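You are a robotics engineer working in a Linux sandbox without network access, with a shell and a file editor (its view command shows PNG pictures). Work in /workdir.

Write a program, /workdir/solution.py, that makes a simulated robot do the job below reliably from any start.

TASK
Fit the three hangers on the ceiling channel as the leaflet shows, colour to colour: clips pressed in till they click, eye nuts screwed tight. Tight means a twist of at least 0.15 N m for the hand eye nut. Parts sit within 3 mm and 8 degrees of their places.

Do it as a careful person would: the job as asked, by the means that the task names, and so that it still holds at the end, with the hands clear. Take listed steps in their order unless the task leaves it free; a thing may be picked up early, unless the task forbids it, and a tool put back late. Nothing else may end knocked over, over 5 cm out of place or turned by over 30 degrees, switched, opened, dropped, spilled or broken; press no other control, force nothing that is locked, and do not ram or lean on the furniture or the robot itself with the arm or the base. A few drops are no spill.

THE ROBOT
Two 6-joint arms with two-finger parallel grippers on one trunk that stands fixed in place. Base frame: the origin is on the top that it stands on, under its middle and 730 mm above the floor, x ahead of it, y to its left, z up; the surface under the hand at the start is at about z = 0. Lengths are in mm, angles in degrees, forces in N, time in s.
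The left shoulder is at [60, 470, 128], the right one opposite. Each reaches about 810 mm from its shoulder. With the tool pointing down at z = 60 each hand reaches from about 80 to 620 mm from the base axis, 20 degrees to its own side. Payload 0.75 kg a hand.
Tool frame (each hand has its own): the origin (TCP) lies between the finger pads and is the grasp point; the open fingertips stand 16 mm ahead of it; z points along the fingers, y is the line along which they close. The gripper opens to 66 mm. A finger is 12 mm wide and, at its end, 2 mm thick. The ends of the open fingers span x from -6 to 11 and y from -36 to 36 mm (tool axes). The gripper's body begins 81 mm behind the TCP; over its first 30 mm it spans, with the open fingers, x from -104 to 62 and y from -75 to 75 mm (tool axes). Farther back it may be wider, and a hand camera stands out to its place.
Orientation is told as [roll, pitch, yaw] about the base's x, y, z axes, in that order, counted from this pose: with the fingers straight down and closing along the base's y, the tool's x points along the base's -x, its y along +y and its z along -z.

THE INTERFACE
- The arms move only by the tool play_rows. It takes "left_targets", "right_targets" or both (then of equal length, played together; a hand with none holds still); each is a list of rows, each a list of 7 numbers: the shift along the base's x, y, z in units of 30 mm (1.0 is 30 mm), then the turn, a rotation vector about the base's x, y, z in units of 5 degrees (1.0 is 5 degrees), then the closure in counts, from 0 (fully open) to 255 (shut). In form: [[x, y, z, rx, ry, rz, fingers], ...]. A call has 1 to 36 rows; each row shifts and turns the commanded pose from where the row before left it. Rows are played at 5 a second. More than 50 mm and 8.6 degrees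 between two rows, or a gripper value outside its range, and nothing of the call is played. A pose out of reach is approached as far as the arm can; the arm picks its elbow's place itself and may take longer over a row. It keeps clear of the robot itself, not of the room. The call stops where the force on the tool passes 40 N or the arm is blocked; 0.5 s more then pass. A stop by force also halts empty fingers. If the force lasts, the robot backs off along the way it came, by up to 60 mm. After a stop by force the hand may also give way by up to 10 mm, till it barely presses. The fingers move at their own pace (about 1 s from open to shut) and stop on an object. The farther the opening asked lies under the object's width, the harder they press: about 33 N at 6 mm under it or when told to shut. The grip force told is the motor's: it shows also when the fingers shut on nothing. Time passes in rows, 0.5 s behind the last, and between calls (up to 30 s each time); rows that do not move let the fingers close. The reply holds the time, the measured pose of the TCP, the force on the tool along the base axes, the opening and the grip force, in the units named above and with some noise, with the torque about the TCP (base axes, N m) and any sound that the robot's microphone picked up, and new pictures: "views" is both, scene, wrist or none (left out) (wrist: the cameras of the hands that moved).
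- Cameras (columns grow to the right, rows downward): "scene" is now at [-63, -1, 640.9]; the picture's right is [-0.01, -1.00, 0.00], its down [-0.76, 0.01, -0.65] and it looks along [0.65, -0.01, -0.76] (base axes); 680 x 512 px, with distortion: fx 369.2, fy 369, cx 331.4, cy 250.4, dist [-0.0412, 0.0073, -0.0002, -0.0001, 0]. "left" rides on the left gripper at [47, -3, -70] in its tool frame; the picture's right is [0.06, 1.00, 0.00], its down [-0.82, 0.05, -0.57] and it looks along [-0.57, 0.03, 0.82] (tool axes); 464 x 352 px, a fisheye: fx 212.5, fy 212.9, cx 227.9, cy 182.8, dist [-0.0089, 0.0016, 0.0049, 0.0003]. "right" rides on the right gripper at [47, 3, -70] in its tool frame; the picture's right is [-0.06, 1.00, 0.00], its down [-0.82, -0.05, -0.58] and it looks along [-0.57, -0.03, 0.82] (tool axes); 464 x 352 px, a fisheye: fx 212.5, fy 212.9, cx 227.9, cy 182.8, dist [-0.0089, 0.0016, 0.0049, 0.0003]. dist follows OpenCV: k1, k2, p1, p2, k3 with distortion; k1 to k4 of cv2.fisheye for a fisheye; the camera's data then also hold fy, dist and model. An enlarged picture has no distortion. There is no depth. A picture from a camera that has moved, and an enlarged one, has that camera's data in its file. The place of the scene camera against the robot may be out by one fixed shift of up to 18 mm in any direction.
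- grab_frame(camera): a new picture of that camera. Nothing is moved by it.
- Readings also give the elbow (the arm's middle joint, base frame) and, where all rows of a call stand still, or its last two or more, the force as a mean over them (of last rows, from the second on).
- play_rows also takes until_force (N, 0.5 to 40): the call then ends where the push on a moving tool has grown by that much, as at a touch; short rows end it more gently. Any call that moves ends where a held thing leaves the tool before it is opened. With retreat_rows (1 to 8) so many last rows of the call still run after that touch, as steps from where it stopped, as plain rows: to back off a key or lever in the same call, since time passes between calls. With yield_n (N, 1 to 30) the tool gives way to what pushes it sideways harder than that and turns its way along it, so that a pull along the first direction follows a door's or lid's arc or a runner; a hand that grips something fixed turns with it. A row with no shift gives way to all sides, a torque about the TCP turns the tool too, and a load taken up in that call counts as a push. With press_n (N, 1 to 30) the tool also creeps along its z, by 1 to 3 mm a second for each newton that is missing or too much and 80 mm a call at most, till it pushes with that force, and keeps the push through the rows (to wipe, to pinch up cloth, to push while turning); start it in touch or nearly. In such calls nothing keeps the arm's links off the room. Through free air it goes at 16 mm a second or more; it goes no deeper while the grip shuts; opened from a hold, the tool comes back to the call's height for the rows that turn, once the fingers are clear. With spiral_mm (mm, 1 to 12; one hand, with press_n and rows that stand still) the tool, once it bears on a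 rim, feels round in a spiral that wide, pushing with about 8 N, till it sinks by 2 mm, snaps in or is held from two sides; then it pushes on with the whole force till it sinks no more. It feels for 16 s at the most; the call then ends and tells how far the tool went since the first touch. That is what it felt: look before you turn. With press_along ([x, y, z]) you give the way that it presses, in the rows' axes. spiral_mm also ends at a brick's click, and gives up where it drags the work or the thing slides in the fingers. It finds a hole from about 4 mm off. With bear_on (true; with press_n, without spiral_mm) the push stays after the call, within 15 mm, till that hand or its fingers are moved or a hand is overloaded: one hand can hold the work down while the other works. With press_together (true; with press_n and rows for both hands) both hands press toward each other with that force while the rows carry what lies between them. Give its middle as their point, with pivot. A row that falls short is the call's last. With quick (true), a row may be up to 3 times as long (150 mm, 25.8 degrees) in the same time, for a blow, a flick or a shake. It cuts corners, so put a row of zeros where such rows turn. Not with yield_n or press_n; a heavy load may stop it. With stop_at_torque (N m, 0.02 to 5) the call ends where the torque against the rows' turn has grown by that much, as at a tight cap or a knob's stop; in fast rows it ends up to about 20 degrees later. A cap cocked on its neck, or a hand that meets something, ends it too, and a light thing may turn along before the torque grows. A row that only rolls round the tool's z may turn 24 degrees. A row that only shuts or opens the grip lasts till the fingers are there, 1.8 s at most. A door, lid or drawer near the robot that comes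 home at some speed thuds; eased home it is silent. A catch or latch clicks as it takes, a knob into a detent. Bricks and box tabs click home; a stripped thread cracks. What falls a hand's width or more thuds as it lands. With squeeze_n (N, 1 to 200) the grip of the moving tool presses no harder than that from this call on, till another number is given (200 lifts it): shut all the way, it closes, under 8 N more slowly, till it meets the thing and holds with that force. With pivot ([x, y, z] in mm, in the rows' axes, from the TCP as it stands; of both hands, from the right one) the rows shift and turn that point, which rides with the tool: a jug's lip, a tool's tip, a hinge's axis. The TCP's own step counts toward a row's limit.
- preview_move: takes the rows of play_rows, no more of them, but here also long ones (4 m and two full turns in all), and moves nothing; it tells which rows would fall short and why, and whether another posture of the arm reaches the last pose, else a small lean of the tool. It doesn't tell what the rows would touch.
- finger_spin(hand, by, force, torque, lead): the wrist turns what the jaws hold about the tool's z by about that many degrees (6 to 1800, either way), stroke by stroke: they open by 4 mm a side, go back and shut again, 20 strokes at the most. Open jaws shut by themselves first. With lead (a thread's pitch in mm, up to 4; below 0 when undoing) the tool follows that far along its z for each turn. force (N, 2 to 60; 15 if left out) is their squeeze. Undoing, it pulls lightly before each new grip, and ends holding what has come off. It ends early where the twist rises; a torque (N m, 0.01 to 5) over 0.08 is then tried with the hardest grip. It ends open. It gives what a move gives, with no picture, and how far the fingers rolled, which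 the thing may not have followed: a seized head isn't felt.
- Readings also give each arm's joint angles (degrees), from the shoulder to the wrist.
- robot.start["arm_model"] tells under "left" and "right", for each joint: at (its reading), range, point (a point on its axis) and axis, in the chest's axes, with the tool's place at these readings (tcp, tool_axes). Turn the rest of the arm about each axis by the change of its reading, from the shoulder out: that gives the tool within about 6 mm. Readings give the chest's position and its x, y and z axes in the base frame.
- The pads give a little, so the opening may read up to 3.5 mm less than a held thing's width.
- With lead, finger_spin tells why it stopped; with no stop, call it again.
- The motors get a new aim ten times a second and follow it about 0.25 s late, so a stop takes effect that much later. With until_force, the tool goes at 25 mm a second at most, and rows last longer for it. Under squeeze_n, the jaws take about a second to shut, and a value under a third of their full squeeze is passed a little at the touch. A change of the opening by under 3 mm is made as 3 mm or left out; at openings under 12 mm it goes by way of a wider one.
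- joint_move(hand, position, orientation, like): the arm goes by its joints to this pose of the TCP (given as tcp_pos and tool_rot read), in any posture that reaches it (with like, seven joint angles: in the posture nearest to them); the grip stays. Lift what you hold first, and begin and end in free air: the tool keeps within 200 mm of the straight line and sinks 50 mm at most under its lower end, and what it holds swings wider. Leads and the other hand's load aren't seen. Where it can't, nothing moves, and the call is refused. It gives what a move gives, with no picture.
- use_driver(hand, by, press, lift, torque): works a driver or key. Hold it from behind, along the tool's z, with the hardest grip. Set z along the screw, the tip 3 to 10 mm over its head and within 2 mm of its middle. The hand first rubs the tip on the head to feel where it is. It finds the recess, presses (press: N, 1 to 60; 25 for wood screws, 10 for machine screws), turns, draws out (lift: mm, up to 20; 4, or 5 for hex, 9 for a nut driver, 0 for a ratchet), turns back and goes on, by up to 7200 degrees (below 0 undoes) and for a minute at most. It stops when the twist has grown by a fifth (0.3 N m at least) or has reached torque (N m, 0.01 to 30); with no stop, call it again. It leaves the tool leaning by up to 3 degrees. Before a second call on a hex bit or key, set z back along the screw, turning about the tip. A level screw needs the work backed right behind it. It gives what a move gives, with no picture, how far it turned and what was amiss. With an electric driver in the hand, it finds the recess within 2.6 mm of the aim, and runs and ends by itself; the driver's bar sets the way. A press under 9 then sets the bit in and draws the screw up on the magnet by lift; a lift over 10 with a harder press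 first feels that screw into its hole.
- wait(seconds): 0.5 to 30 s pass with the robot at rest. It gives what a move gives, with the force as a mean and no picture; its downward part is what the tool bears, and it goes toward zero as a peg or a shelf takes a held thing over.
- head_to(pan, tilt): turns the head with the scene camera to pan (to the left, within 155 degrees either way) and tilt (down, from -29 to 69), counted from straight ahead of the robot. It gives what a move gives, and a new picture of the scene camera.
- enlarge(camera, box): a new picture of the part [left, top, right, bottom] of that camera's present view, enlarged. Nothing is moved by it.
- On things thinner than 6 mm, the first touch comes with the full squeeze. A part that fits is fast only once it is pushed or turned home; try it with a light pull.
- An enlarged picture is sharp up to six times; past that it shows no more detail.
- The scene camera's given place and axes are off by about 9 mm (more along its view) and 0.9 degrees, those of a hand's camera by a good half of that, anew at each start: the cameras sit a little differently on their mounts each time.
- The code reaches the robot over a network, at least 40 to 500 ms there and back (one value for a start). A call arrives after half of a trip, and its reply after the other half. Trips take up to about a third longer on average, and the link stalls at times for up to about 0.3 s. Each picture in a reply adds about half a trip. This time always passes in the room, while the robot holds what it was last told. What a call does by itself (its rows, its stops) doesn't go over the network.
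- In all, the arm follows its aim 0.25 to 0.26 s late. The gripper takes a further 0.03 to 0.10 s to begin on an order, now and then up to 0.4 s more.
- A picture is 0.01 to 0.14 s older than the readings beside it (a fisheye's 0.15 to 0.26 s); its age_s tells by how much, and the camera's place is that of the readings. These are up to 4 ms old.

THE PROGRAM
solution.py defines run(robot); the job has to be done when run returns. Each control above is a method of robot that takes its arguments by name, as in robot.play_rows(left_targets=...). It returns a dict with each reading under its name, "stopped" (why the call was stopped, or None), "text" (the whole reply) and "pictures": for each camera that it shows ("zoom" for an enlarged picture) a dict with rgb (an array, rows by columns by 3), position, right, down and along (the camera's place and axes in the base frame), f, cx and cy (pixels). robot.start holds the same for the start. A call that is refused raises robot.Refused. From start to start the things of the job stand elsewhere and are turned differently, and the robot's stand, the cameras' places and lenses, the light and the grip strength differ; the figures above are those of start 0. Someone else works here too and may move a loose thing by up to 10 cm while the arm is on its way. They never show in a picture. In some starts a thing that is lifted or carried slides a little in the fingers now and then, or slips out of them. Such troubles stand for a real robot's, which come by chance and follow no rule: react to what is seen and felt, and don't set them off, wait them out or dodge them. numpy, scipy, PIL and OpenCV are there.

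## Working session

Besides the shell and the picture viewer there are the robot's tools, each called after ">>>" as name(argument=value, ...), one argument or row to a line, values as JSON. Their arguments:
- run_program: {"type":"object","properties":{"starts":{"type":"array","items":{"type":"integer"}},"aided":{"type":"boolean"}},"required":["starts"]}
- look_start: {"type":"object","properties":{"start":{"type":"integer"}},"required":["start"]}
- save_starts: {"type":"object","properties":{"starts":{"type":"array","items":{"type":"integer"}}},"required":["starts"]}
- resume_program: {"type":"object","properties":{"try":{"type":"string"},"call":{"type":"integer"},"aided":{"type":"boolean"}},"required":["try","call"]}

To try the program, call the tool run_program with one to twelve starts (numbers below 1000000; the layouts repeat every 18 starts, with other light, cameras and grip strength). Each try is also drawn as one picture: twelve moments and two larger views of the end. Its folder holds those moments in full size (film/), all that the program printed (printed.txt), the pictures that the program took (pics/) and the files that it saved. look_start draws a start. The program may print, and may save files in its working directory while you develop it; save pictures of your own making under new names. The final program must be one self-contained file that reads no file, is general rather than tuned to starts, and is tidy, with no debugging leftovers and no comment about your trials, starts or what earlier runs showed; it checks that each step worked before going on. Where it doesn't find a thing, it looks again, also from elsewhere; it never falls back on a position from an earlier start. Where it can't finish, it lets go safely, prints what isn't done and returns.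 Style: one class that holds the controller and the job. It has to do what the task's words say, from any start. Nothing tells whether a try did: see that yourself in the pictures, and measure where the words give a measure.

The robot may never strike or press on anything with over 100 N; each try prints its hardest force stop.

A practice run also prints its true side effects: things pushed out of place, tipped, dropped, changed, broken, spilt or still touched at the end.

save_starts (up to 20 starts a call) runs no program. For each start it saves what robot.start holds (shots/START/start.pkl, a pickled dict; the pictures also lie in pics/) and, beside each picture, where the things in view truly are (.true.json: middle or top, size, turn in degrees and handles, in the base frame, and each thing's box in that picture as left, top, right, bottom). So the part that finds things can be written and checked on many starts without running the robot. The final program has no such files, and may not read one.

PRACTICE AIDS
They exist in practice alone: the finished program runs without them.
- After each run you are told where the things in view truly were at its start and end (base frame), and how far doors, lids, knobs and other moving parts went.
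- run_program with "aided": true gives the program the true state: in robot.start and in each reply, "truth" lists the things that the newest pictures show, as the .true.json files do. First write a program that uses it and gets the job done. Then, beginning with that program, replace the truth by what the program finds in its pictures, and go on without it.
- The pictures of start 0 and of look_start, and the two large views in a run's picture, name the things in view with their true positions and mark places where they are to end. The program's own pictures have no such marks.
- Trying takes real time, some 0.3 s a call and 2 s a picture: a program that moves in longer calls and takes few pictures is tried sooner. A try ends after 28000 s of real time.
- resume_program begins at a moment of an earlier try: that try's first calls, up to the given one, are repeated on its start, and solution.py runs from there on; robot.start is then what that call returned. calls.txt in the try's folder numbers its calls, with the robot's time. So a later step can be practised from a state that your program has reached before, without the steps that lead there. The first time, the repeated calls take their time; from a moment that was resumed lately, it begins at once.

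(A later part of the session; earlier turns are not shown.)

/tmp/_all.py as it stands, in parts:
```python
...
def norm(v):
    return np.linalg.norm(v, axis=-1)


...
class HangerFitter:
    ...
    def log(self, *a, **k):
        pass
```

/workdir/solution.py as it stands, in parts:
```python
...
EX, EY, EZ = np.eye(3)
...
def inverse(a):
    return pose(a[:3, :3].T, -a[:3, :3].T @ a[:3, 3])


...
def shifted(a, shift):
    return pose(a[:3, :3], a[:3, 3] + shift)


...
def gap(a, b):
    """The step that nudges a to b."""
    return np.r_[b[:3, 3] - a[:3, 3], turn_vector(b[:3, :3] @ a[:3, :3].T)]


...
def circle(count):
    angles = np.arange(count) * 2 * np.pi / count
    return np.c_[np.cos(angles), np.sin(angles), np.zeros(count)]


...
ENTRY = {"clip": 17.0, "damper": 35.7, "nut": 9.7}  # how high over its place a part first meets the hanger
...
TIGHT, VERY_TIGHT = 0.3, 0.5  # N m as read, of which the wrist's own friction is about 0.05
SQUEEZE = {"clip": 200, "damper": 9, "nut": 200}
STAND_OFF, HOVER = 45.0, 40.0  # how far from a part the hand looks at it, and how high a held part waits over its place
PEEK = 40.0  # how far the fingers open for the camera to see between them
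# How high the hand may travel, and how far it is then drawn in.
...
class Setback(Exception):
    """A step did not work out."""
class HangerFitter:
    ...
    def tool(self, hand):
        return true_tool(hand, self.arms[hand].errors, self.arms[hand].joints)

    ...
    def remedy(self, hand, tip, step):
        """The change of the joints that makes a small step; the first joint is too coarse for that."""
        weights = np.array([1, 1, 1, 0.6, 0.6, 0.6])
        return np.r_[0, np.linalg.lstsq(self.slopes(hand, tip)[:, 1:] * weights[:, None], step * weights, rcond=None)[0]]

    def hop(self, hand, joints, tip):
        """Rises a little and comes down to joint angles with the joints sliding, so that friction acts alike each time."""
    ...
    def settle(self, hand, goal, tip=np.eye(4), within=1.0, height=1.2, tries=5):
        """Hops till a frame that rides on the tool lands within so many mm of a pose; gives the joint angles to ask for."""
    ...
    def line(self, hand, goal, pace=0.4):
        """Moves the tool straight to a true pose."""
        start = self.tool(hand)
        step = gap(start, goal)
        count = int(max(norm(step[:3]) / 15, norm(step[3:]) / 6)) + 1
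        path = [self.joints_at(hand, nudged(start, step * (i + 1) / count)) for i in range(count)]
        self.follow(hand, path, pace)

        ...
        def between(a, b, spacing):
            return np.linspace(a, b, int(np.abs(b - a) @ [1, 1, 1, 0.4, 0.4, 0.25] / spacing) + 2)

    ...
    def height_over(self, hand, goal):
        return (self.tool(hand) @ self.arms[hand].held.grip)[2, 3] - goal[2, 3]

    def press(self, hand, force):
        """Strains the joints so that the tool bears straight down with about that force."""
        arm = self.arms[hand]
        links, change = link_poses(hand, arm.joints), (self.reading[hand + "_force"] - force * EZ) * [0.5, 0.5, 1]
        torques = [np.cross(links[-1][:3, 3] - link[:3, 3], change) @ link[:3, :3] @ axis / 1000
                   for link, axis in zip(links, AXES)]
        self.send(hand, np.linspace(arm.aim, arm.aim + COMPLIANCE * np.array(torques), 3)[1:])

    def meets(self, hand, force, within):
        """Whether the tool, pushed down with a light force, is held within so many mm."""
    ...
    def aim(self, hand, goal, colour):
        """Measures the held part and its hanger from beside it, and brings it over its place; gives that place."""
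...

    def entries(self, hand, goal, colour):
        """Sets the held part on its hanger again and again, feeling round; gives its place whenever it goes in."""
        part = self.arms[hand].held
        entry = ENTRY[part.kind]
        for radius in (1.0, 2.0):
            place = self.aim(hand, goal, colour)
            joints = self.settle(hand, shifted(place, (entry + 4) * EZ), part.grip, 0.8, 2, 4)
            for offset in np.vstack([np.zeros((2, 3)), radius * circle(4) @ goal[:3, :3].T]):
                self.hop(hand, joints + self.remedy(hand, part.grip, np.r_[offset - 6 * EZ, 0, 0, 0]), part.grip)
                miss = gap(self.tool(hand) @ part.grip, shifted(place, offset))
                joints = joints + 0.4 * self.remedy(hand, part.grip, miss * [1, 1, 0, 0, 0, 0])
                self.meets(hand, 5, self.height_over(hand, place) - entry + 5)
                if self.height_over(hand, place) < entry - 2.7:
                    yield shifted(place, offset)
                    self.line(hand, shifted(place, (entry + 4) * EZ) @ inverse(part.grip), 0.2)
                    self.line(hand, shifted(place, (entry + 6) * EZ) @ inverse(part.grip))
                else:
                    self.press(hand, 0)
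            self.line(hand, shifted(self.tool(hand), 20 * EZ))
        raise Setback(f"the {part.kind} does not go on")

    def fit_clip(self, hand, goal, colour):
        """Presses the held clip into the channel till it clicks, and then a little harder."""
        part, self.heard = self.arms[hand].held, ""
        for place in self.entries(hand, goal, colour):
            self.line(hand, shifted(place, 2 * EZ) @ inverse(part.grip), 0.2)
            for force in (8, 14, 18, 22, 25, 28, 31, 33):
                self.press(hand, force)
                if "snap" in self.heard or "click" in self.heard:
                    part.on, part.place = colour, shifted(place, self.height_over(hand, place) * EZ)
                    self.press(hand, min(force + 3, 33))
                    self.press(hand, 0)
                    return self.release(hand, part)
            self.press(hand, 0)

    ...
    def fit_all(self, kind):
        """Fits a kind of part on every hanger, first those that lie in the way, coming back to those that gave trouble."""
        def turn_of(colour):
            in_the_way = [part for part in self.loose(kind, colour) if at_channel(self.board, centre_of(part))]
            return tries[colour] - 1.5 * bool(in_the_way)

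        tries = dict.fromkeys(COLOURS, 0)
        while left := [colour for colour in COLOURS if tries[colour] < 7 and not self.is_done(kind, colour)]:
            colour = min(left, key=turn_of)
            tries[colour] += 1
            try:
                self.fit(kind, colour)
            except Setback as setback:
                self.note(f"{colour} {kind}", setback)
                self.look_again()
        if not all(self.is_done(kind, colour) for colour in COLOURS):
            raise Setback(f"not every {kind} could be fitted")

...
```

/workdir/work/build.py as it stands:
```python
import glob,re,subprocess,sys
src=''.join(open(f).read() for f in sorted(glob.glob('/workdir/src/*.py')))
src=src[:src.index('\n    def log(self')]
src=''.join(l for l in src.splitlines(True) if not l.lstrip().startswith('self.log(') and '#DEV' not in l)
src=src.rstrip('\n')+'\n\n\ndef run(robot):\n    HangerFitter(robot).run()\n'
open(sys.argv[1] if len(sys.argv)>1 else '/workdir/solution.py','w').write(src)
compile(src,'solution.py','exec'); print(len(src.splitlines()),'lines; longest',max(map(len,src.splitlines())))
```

```bash
cd /workdir && cp work/good_054.py solution.py; for s in 62 60; do echo == $s; awk '/DONE damper/{n++} n>=3' runs/055_start$s/log.txt | grep -E "hanger|attempt|height|grip nut|DONE|SETBACK" | cut -c1-130; done
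```

```text
== 62
 366  722.9 DONE damper red @960
 391  787.8 grip nut [-0.08  0.56  0.23 -0.17 -0.84  0.37] 0.61 o033
 416  836.2 grip nut [ 0.69 -0.08 -1.65  0.36  0.59 -0.  ] 0.53 o035
 417  836.2 hanger 2 [-0.71 -0.37  0.03  0.    0.01 -0.29] 0.66 o036
 421  848.5   attempt [0. 0. 0.] [-0.67  0.18 -9.   -0.16  0.16  0.36] [-0.3, -3.1, -1.6] 
 424  851.8   height -4.4 
 495  987.5 DONE nut green @1426
 512 1014.5 grip nut [-0.16  0.11 -0.12 -0.03 -2.16  0.31] 0.75 o039
 534 1053.9 SETBACK nut blue the nut has slipped 
 561 1113.5 SETBACK nut red the nut has slipped 
 588 1172.0 SETBACK nut blue the nut has slipped 
 618 1241.4 grip nut [-1.02  0.59  0.04 -0.13 -0.78  0.32] 0.70 o044
 643 1288.9 grip nut [ 7.79  0.43 20.34  0.16  7.47  0.15] 0.61 o046
 643 1288.9 SETBACK nut red the nut sits askew in the fingers 
 683 1369.1 SETBACK nut blue the nut has slipped 
 711 1453.6 grip nut [-0.29  0.24  1.29 -0.14  0.6   0.76] 0.60 o049
 736 1495.0 grip nut [ 0.15  0.09 -0.12 -0.52  0.33  0.86] 0.77 o051
 758 1531.7 grip nut [ 0.82  0.03 -0.9  -0.45 -0.49  0.43] 0.68 o053
 784 1578.9 grip nut [ 0.32 -1.05 -0.86  1.47 -0.09  0.  ] 0.58 o055
 785 1578.9 hanger 2 [-0.59 -1.12  0.6   0.09  0.06 -0.3 ] 0.74 o056
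 789 1591.3   attempt [0. 0. 0.] [-0.31 -1.08 -7.33 -0.36  0.1   0.26] [0.0, 0.2, 0.2] 
 790 1592.4   height -5.1 
 865 1731.6 DONE nut red @2445
 884 1769.9 grip nut [-2.13  0.78  2.61 -0.17 -1.69  0.4 ] 0.84 o059
 910 1829.2 grip nut [ 0.61  0.31 -0.04  0.06  0.45 -0.  ] 0.60 o061
 911 1829.2 hanger 2 [ 0.45 -1.82  0.22 -0.08 -0.05 -0.68] 0.83 o062
 914 1838.8   attempt [0. 0. 0.] [-1.04  0.18 -8.36  0.02  0.1   0.13] [0.5, 0.2, 1.2] 
 916 1841.1   height -4.5 
 983 1970.7 DONE nut blue @2868
== 60
 446  923.5 DONE damper red @1149
 473  985.2 grip nut [ 0.1   0.23  1.82 -0.04  0.32 -0.02] 0.54 o039
 505 1047.2 grip nut [ 0.02  0.2  -0.63  0.08 -1.92 -0.12] 0.70 o041
 530 1102.4 grip nut [ 1.19  1.56 -1.26 -1.13  0.8   0.01] 0.56 o043
 531 1102.4 hanger 2 [-0.83  0.56  0.69  0.04 -0.13 -0.19] 0.64 o044
 535 1115.7   attempt [0. 0. 0.] [  0.25  -4.07 -14.06  -1.03   0.33  -0.15] [1.7, 3.2, 9.7] 
 536 1116.9   height 4.4 
 538 1121.0   attempt [0. 0. 0.] [  0.    -1.01 -13.91  -0.68   0.69  -0.05] [-0.3, 1.9, 9.2] 
 539 1122.2   height 4.2 
 541 1126.2   attempt [ 0.73  0.68 -0.01] [  0.94  -1.29 -13.9   -0.82   0.69  -0.15] [-0.3, 2.0, 7.3] 
 542 1127.4   height 4.2 
 544 1131.5   attempt [-0.68  0.73  0.01] [  1.87  -0.25 -14.07  -0.74   0.2   -0.05] [-0.4, 0.2, 6.7] 
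 545 1132.7   height 4.4 
 547 1136.8   attempt [-0.73 -0.68  0.01] [  0.33  -1.76 -14.18  -0.82   0.55  -0.06] [1.3, 2.3, 10.7] 
 548 1138.0   height 4.5 
 550 1142.1   attempt [ 0.68 -0.73 -0.01] [  0.17  -0.19 -14.23  -0.61   1.04  -0.36] [1.2, 1.6, 8.1] 
 552 1144.5   height 4.4 
 557 1149.9 grip nut [-6.88  0.01  0.73  0.19 -8.37  0.13] 0.39 o045
 557 1149.9 SETBACK nut green the nut does not show between the fingers as it should 
 596 1238.8 grip nut [ 0.01  1.42 -2.43 -1.06 -0.52 -0.  ] 0.58 o047
 597 1238.8 hanger 2 [-0.48 -0.3   0.13 -0.17  0.09 -0.25] 0.77 o048
 600 1249.2   attempt [0. 0. 0.] [-0.81 -0.22 -8.72  0.08  0.46 -0.09] [0.3, 0.2, 0.8] 
 601 1250.5   height -5.1 
 674 1395.7 DONE nut blue @1894
 692 1431.6 grip nut [-1.16  0.53  0.56 -0.12 -1.53  0.18] 0.75 o051
 716 1482.5 grip nut [-0.58  0.   -0.35  0.31 -0.36  0.  ] 0.60 o053
 717 1482.5 hanger 2 [-0.02 -0.95  0.17 -0.24 -0.01 -0.14] 0.7 o054
 720 1492.9   attempt [0. 0. 0.] [-0.12 -0.88 -7.92 -0.23 -0.13 -0.01] [0.4, 0.5, 0.2] 
 721 1494.1   height -5.2 
 791 1633.9 DONE nut red @2278
 809 1668.2 grip nut [ 0.16  0.47 -0.16 -0.22 -1.65  0.4 ] 0.75 o057
 831 1709.0 grip nut [ 0.1   0.31 -0.24  0.14  0.44 -0.  ] 0.54 o059
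 832 1709.0 hanger 2 [-0.06 -0.46  0.56  0.06 -0.12 -0.3 ] 0.65 o060
 838 1728.0   attempt [0. 0. 0.] [-0.41  0.15 -8.62  0.16  0.11 -0.32] [0.3, 1.1, 0.3] 
 840 1730.5   height -4.1 
 917 1885.0 DONE nut green @2717
```

```bash
cd /workdir && python3 - <<'EOF'
import cv2,numpy as np
T=[]
for n in (43,44,45,47,48,53,59,60):
    im=cv2.resize(cv2.imread('runs/055_start60/o%03d.jpg'%n),(400,400)); cv2.putText(im,str(n),(5,20),0,0.7,(0,255,255),2); T.append(im)
cv2.imwrite('work/a.png',np.vstack([np.hstack(T[i:i+4]) for i in range(0,len(T),4)]))
EOF
awk '$1>=519 && $1<=557' runs/055_start60/log.txt | cut -c1-190;  awk '$1>=829 && $1<=840' runs/055_start60/log.txt | cut -c1-190
```

```text
 522 1080.3   hop [-0.13 -0.6  -1.4  -0.37  0.09 -0.04] [0.2, 0.7, 0.6] 
 523 1083.1   hop [ 0.36 -0.62  0.88  0.16 -0.1   0.16] [-0.4, 0.4, 1.0] 
 525 1085.8 closed 5.1 33.3 [ 0.28 -1.22  0.89 -0.07 -0.09  0.15] 
 526 1088.0   travel right 1 [0.0] [18 18] [  66.44   31.05   57.57    1.83   90.75 -158.74] True 
 529 1102.4 sight right [ 1.24  0.06 -0.23 -0.05  0.18 -0.03] [ 1.15  0.05 -0.2  -0.05  0.18 -0.03] 
 530 1102.4 grip nut [ 1.19  1.56 -1.26 -1.13  0.8   0.01] 0.56 o043
 531 1102.4 hanger 2 [-0.83  0.56  0.69  0.04 -0.13 -0.19] 0.64 o044
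 533 1110.0   hop [-0.67  1.47  0.52  0.17  0.42 -0.02] [-0.4, -2.2, -0.8] 
 534 1112.9   hop [-0.4  -0.11 -0.58  0.24  0.21  0.2 ] [-0.5, -2.9, -0.9] 
 535 1115.7   attempt [0. 0. 0.] [  0.25  -4.07 -14.06  -1.03   0.33  -0.15] [1.7, 3.2, 9.7] 
 536 1116.9   press 5 [268.15  15.17 144.97] [0.9, 2.7, 6.7]  
 536 1116.9   height 4.4 
 537 1118.1   press 0 [267.86  14.67 145.09] [-1.7, -3.1, -2.4]  
 538 1121.0   attempt [0. 0. 0.] [  0.    -1.01 -13.91  -0.68   0.69  -0.05] [-0.3, 1.9, 9.2] 
 539 1122.2   press 5 [267.99  12.6  144.81] [1.0, 0.6, 5.1]  
 539 1122.2   height 4.2 
 540 1123.4   press 0 [268.28  13.6  144.99] [0.6, 2.9, 0.8]  
 541 1126.2   attempt [ 0.73  0.68 -0.01] [  0.94  -1.29 -13.9   -0.82   0.69  -0.15] [-0.3, 2.0, 7.3] 
 542 1127.4   press 5 [267.89  13.09 144.82] [-0.4, -0.5, 4.5]  
 542 1127.4   height 4.2 
 543 1128.7   press 0 [268.08  13.6  144.91] [-0.2, -1.1, 0.0]  
 544 1131.5   attempt [-0.68  0.73  0.01] [  1.87  -0.25 -14.07  -0.74   0.2   -0.05] [-0.4, 0.2, 6.7] 
 545 1132.7   press 5 [266.3   12.49 144.98] [-1.9, -4.0, 3.7]  
 545 1132.7   height 4.4 
 546 1133.9   press 0 [267.09  12.89 145.18] [-0.1, 1.3, 4.8]  
 547 1136.8   attempt [-0.73 -0.68  0.01] [  0.33  -1.76 -14.18  -0.82   0.55  -0.06] [1.3, 2.3, 10.7] 
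 548 1138.0   press 5 [267.3   12.41 145.09] [1.0, 2.2, 4.6]  
 548 1138.0   height 4.5 
 549 1139.2   press 0 [268.5   12.22 144.91] [0.8, 1.1, 0.8]  
 550 1142.1   attempt [ 0.68 -0.73 -0.01] [  0.17  -0.19 -14.23  -0.61   1.04  -0.36] [1.2, 1.6, 8.1] 
 551 1143.3   press 5 [268.21  11.12 145.13] [-1.9, -1.2, 3.4]  
 552 1144.5   press 5 [268.51  11.23 145.04] [0.0, 2.0, 8.2]  
 552 1144.5   height 4.4 
 553 1145.9   press 0 [268.7   11.31 147.24] [-0.7, -1.0, -1.2]  
 554 1147.7   travel right 1 [0.0] [18 18] [  65.95   31.24   57.4     3.18   91.   -159.18] True 
 556 1149.9 sight right [ 0.84 -0.22 -0.32 -0.01  0.07 -0.06] [ 0.77 -0.2  -0.27 -0.01  0.07 -0.05] 
 557 1149.9 grip nut [-6.88  0.01  0.73  0.19 -8.37  0.13] 0.39 o045
 557 1149.9 SETBACK nut green the nut does not show between the fingers as it should 
 830 1709.0 sight right [ 0.55 -0.01  0.08  0.02  0.13 -0.02] [ 0.52  0.01  0.04  0.01  0.12 -0.02] 
 831 1709.0 grip nut [ 0.1   0.31 -0.24  0.14  0.44 -0.  ] 0.54 o059
 832 1709.0 hanger 2 [-0.06 -0.46  0.56  0.06 -0.12 -0.3 ] 0.65 o060
 834 1716.7   hop [ 0.37  1.93 -0.14  0.37  0.05 -0.1 ] [-1.1, -2.5, -1.0] 
 835 1719.5   hop [-0.37 -1.69  0.23 -0.48  0.34  0.48] [0.8, 1.8, 1.2] 
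 836 1722.4   hop [-0.35 -0.74 -1.2  -0.05  0.17 -0.5 ] [-0.7, 1.4, 1.7] 
 837 1725.2   hop [ 0.46 -0.55  0.01 -0.13 -0.02  0.19] [-0.2, 1.0, 1.1] 
 838 1728.0   attempt [0. 0. 0.] [-0.41  0.15 -8.62  0.16  0.11 -0.32] [0.3, 1.1, 0.3] 
 839 1729.3   press 5 [268.51  11.01 138.75] [-0.8, -0.9, 4.0]  
 840 1730.5   press 5 [268.51  11.11 138.75] [1.0, 3.0, 9.2]  
 840 1730.5   height -4.1 
```

View /workdir/work/a.png

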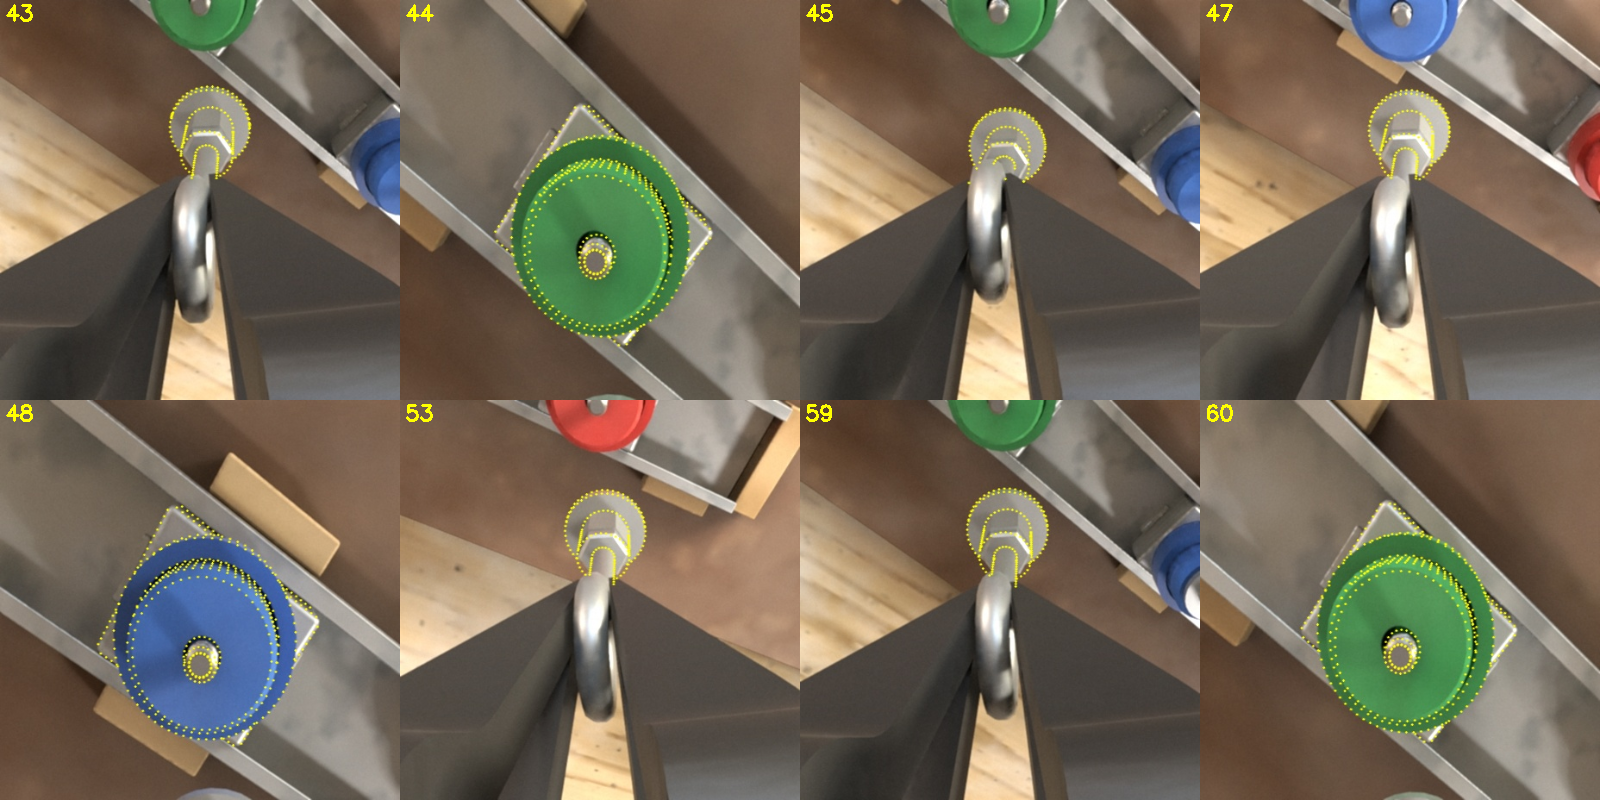

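```bash
cd /workdir && cat > work/t_61.py <<'EOF'
import glob,re,numpy as np,collections
def vec(s): return [np.array(x.replace(',',' ').split(),float) for x in re.findall(r'\[([^\]]*)\]',s)]
S=collections.defaultdict(list)
for f in sorted(glob.glob('/workdir/runs/0[3-5]*/log.txt')):
    if int(f.split('/')[-2][:3])<32: continue
    cur=None; kind=None
    for l in open(f):
        w=l.split()
        if len(w)<3: continue
        if w[2]=='grip':
            if cur and cur['att'] and 'after' not in cur: cur['after']=vec(l)[0]
            kind=w[3]; g=vec(l)[0]
        elif w[2]=='hanger': cur=dict(f=f.split('/')[-2],call=w[0],g=g if kind else None,att=[],hops=[],h=[]); S[kind].append(cur)
        elif w[2]=='hop' and cur is not None and not cur['att']: cur['hops'].append(vec(l)[0])
        elif w[2]=='attempt': cur['att'].append(vec(l))
        elif w[2]=='height': cur['h'].append(float(w[3]))
        elif w[2] in('DONE',): cur=None
for k,L in S.items():
    L=[c for c in L if c['h']]
    print(k,len(L),collections.Counter((len(c['h']),c['h'][-1]<-2.7) for c in L))
for c in S['nut']:
    if c['h'] and c['h'][0]>-2.7: print(c['f'],c['call'],c['g'][[0,1,2,4]],'last hop',c['hops'][-1][:3],len(c['hops']),'miss',c['att'][0][1][:2],c['att'][0][2][2],c['h'],c.get('after',np.zeros(6))[[0,4]])
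ok=[c for c in S['nut'] if c['h'] and c['h'][0]<-2.7]
print('ok miss',np.percentile([np.linalg.norm(c['att'][0][1][:2]) for c in ok],[25,50,75,90,100]),'h',np.percentile([c['h'][0] for c in ok],[0,10,50,90,100]),'f',np.percentile([c['att'][0][2][2] for c in ok],[10,50,90,100]))
EOF
python3 work/t_61.py
```

```text
clip 113 Counter({(1, True): 113})
damper 92 Counter({(1, True): 87, (2, True): 5})
nut 83 Counter({(1, True): 69, (6, False): 6, (2, True): 4, (6, True): 2, (3, True): 1, (5, True): 1})
032_start11 544 [-0.64 -0.22  0.62 -0.44] last hop [0.31 0.7  0.45] 4 miss [-1.23 -0.43] 8.3 [0.9, 0.9, -4.9] [0. 0.]
032_start8 510 [ 0.94 -0.43 -2.48  0.62] last hop [-0.62  0.15 -0.42] 4 miss [-0.74 -0.31] 10.8 [2.4, 2.6, 2.7, 2.7, 2.8, 2.9] [0.89 0.09]
032_start8 876 [ 0.37 -0.28  0.43  0.46] last hop [-0.3   0.13  0.07] 3 miss [-2.48 -1.54] 7.5 [2.6, 2.5, 2.6, 2.7, 2.5, 2.9] [-1.4  -2.32]
032_start9 716 [-0.53  0.77  0.17 -0.34] last hop [-1.41  0.6  -0.49] 4 miss [-0.83  0.23] 8.7 [0.1, -0.1, -0.1, -0.1, -0.1, -6.0] [0. 0.]
035_start17 542 [ 0.22  0.12 -0.07 -0.22] last hop [-0.66  0.34 -0.32] 3 miss [ 0.26 -0.1 ] 6.4 [0.8, -5.5] [0. 0.]
037_start18 746 [ 0.74 -0.49 -0.85 -0.05] last hop [-0.38 -0.23 -0.48] 1 miss [-0.23 -0.39] 8.7 [0.9, 1.1, 0.9, 0.9, 1.0, 1.1] [ -5.43 -10.07]
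037_start22 426 [ 0.41  0.12 -1.24  0.08] last hop [-1.15  0.83 -0.36] 4 miss [ 1.1  -1.98] 5.9 [1.6, 1.5, 1.5, 1.2, 1.4, -4.5] [0. 0.]
037_start24 484 [ 0.28  0.02 -0.3   0.49] last hop [0.38 0.61 0.84] 2 miss [-0.61  1.07] 7.0 [0.1, -5.6] [0. 0.]
037_start27 580 [ 1.    0.32 -0.09  0.86] last hop [ 0.11 -0.38  0.82] 1 miss [-0.82  0.57] 7.6 [1.6, 1.4, 1.5, 1.3, 1.6, 1.4] [-3.67 -4.33]
037_start30 385 [ 0.77  0.05 -0.91  0.18] last hop [ 0.29 -0.67 -0.78] 3 miss [-0.25  1.21] 5.6 [0.3, 0.3, 0.1, 0.3, -5.4] [0. 0.]
037_start30 513 [0.99 0.24 0.3  1.  ] last hop [ 0.76 -0.14 -0.28] 2 miss [-0.12  0.99] 5.4 [0.5, -5.5] [0. 0.]
037_start32 450 [-0.36  1.13  0.37 -0.6 ] last hop [-1.11  0.53  0.6 ] 4 miss [ 0.81 -2.52] 6.7 [3.1, -3.0] [0. 0.]
039_start8 1250 [1.29 0.41 1.09 1.49] last hop [-0.01 -0.45 -0.23] 1 miss [-1.38  0.6 ] 5.7 [0.8, 0.7, 0.9, 0.7, 0.7, 0.6] [-1.13 -1.04]
055_start60 531 [ 1.19  1.56 -1.26  0.8 ] last hop [-0.4  -0.11 -0.58] 2 miss [ 0.25 -4.07] 9.7 [4.4, 4.2, 4.2, 4.4, 4.5, 4.4] [-6.88 -8.37]
ok miss [0.45276926 0.73061618 0.94366308 1.16689041 2.05878605] h [-7.1  -5.9  -5.2  -4.58 -3.7 ] f [-0.22  0.7   1.42  9.  ]
```

```bash
cd /workdir && python3 - <<'EOF'
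import sys; sys.path.insert(0,'work'); from ed import *
between(E,'    def entries(self, hand, goal, colour):','    def fit_clip(','''    def entries(self, hand, goal, colour):
        """Sets the held part on its hanger again and again, feeling round; gives its place whenever it goes in.

        A miss tells how high the rim truly is, and later landings are judged by that."""
        part = self.arms[hand].held
        entry = ENTRY[part.kind]
        for radius in (1.0, 2.0):
            place, rim = self.aim(hand, goal, colour), entry
            joints = self.settle(hand, shifted(place, (entry + 4) * EZ), part.grip, 0.8, 2, 4)
            for offset in np.vstack([np.zeros((2, 3)), radius * circle(4) @ goal[:3, :3].T]):
                step = np.r_[offset + (rim - entry - 6) * EZ, 0, 0, 0]
                self.hop(hand, joints + self.remedy(hand, part.grip, step), part.grip)
                miss = gap(self.tool(hand) @ part.grip, shifted(place, offset))
                self.log("  attempt", offset, miss, self.reading[hand + "_force"])
                joints = joints + 0.4 * self.remedy(hand, part.grip, miss * [1, 1, 0, 0, 0, 0])
                self.meets(hand, 5, self.height_over(hand, place) - rim + 5)
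                self.log("  height", round(self.height_over(hand, place) - entry, 1))
                if self.height_over(hand, place) < rim - SUNK[part.kind]:
                    yield shifted(place, offset)
                    self.line(hand, shifted(place, (entry + 4) * EZ) @ inverse(part.grip), 0.2)
                    self.line(hand, shifted(place, (entry + 6) * EZ) @ inverse(part.grip))
                else:
                    rim = np.clip(self.height_over(hand, place) - 0.7, entry, entry + 5)
                    self.press(hand, 0)
            self.line(hand, shifted(self.tool(hand), 20 * EZ))
        raise Setback(f"the {part.kind} does not go on")

''')
sub(E,'''SQUEEZE = {"clip": 200, "damper": 9, "nut": 200}
''','''SQUEEZE = {"clip": 200, "damper": 9, "nut": 200}
SUNK = {"clip": 2.7, "damper": 2.7, "nut": 1.7}  # how far under the rim that it meets first a part is taken to be in
''')
sub(E,"tries[colour] < 7","tries[colour] < 10")
EOF
python3 work/build.py && cp solution.py work/cand_056.py && diff work/good_054.py solution.py
```

```text
2139 lines; longest 128
1130a1131
> SUNK = {"clip": 2.7, "damper": 2.7, "nut": 1.7}  # how far under the rim that it meets first a part is taken to be in
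1891c1892,1894
<         """Sets the held part on its hanger again and again, feeling round; gives its place whenever it goes in."""
---
>         """Sets the held part on its hanger again and again, feeling round; gives its place whenever it goes in.
> 
>         A miss tells how high the rim truly is, and later landings are judged by that."""
1895c1898
<             place = self.aim(hand, goal, colour)
---
>             place, rim = self.aim(hand, goal, colour), entry
1898c1901,1902
<                 self.hop(hand, joints + self.remedy(hand, part.grip, np.r_[offset - 6 * EZ, 0, 0, 0]), part.grip)
---
>                 step = np.r_[offset + (rim - entry - 6) * EZ, 0, 0, 0]
>                 self.hop(hand, joints + self.remedy(hand, part.grip, step), part.grip)
1901,1902c1905,1906
<                 self.meets(hand, 5, self.height_over(hand, place) - entry + 5)
<                 if self.height_over(hand, place) < entry - 2.7:
---
>                 self.meets(hand, 5, self.height_over(hand, place) - rim + 5)
>                 if self.height_over(hand, place) < rim - SUNK[part.kind]:
1906a1911
>                     rim = np.clip(self.height_over(hand, place) - 0.7, entry, entry + 5)
2107c2112
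<         while left := [colour for colour in COLOURS if tries[colour] < 7 and not self.is_done(kind, colour)]:
---
>         while left := [colour for colour in COLOURS if tries[colour] < 10 and not self.is_done(kind, colour)]:
```

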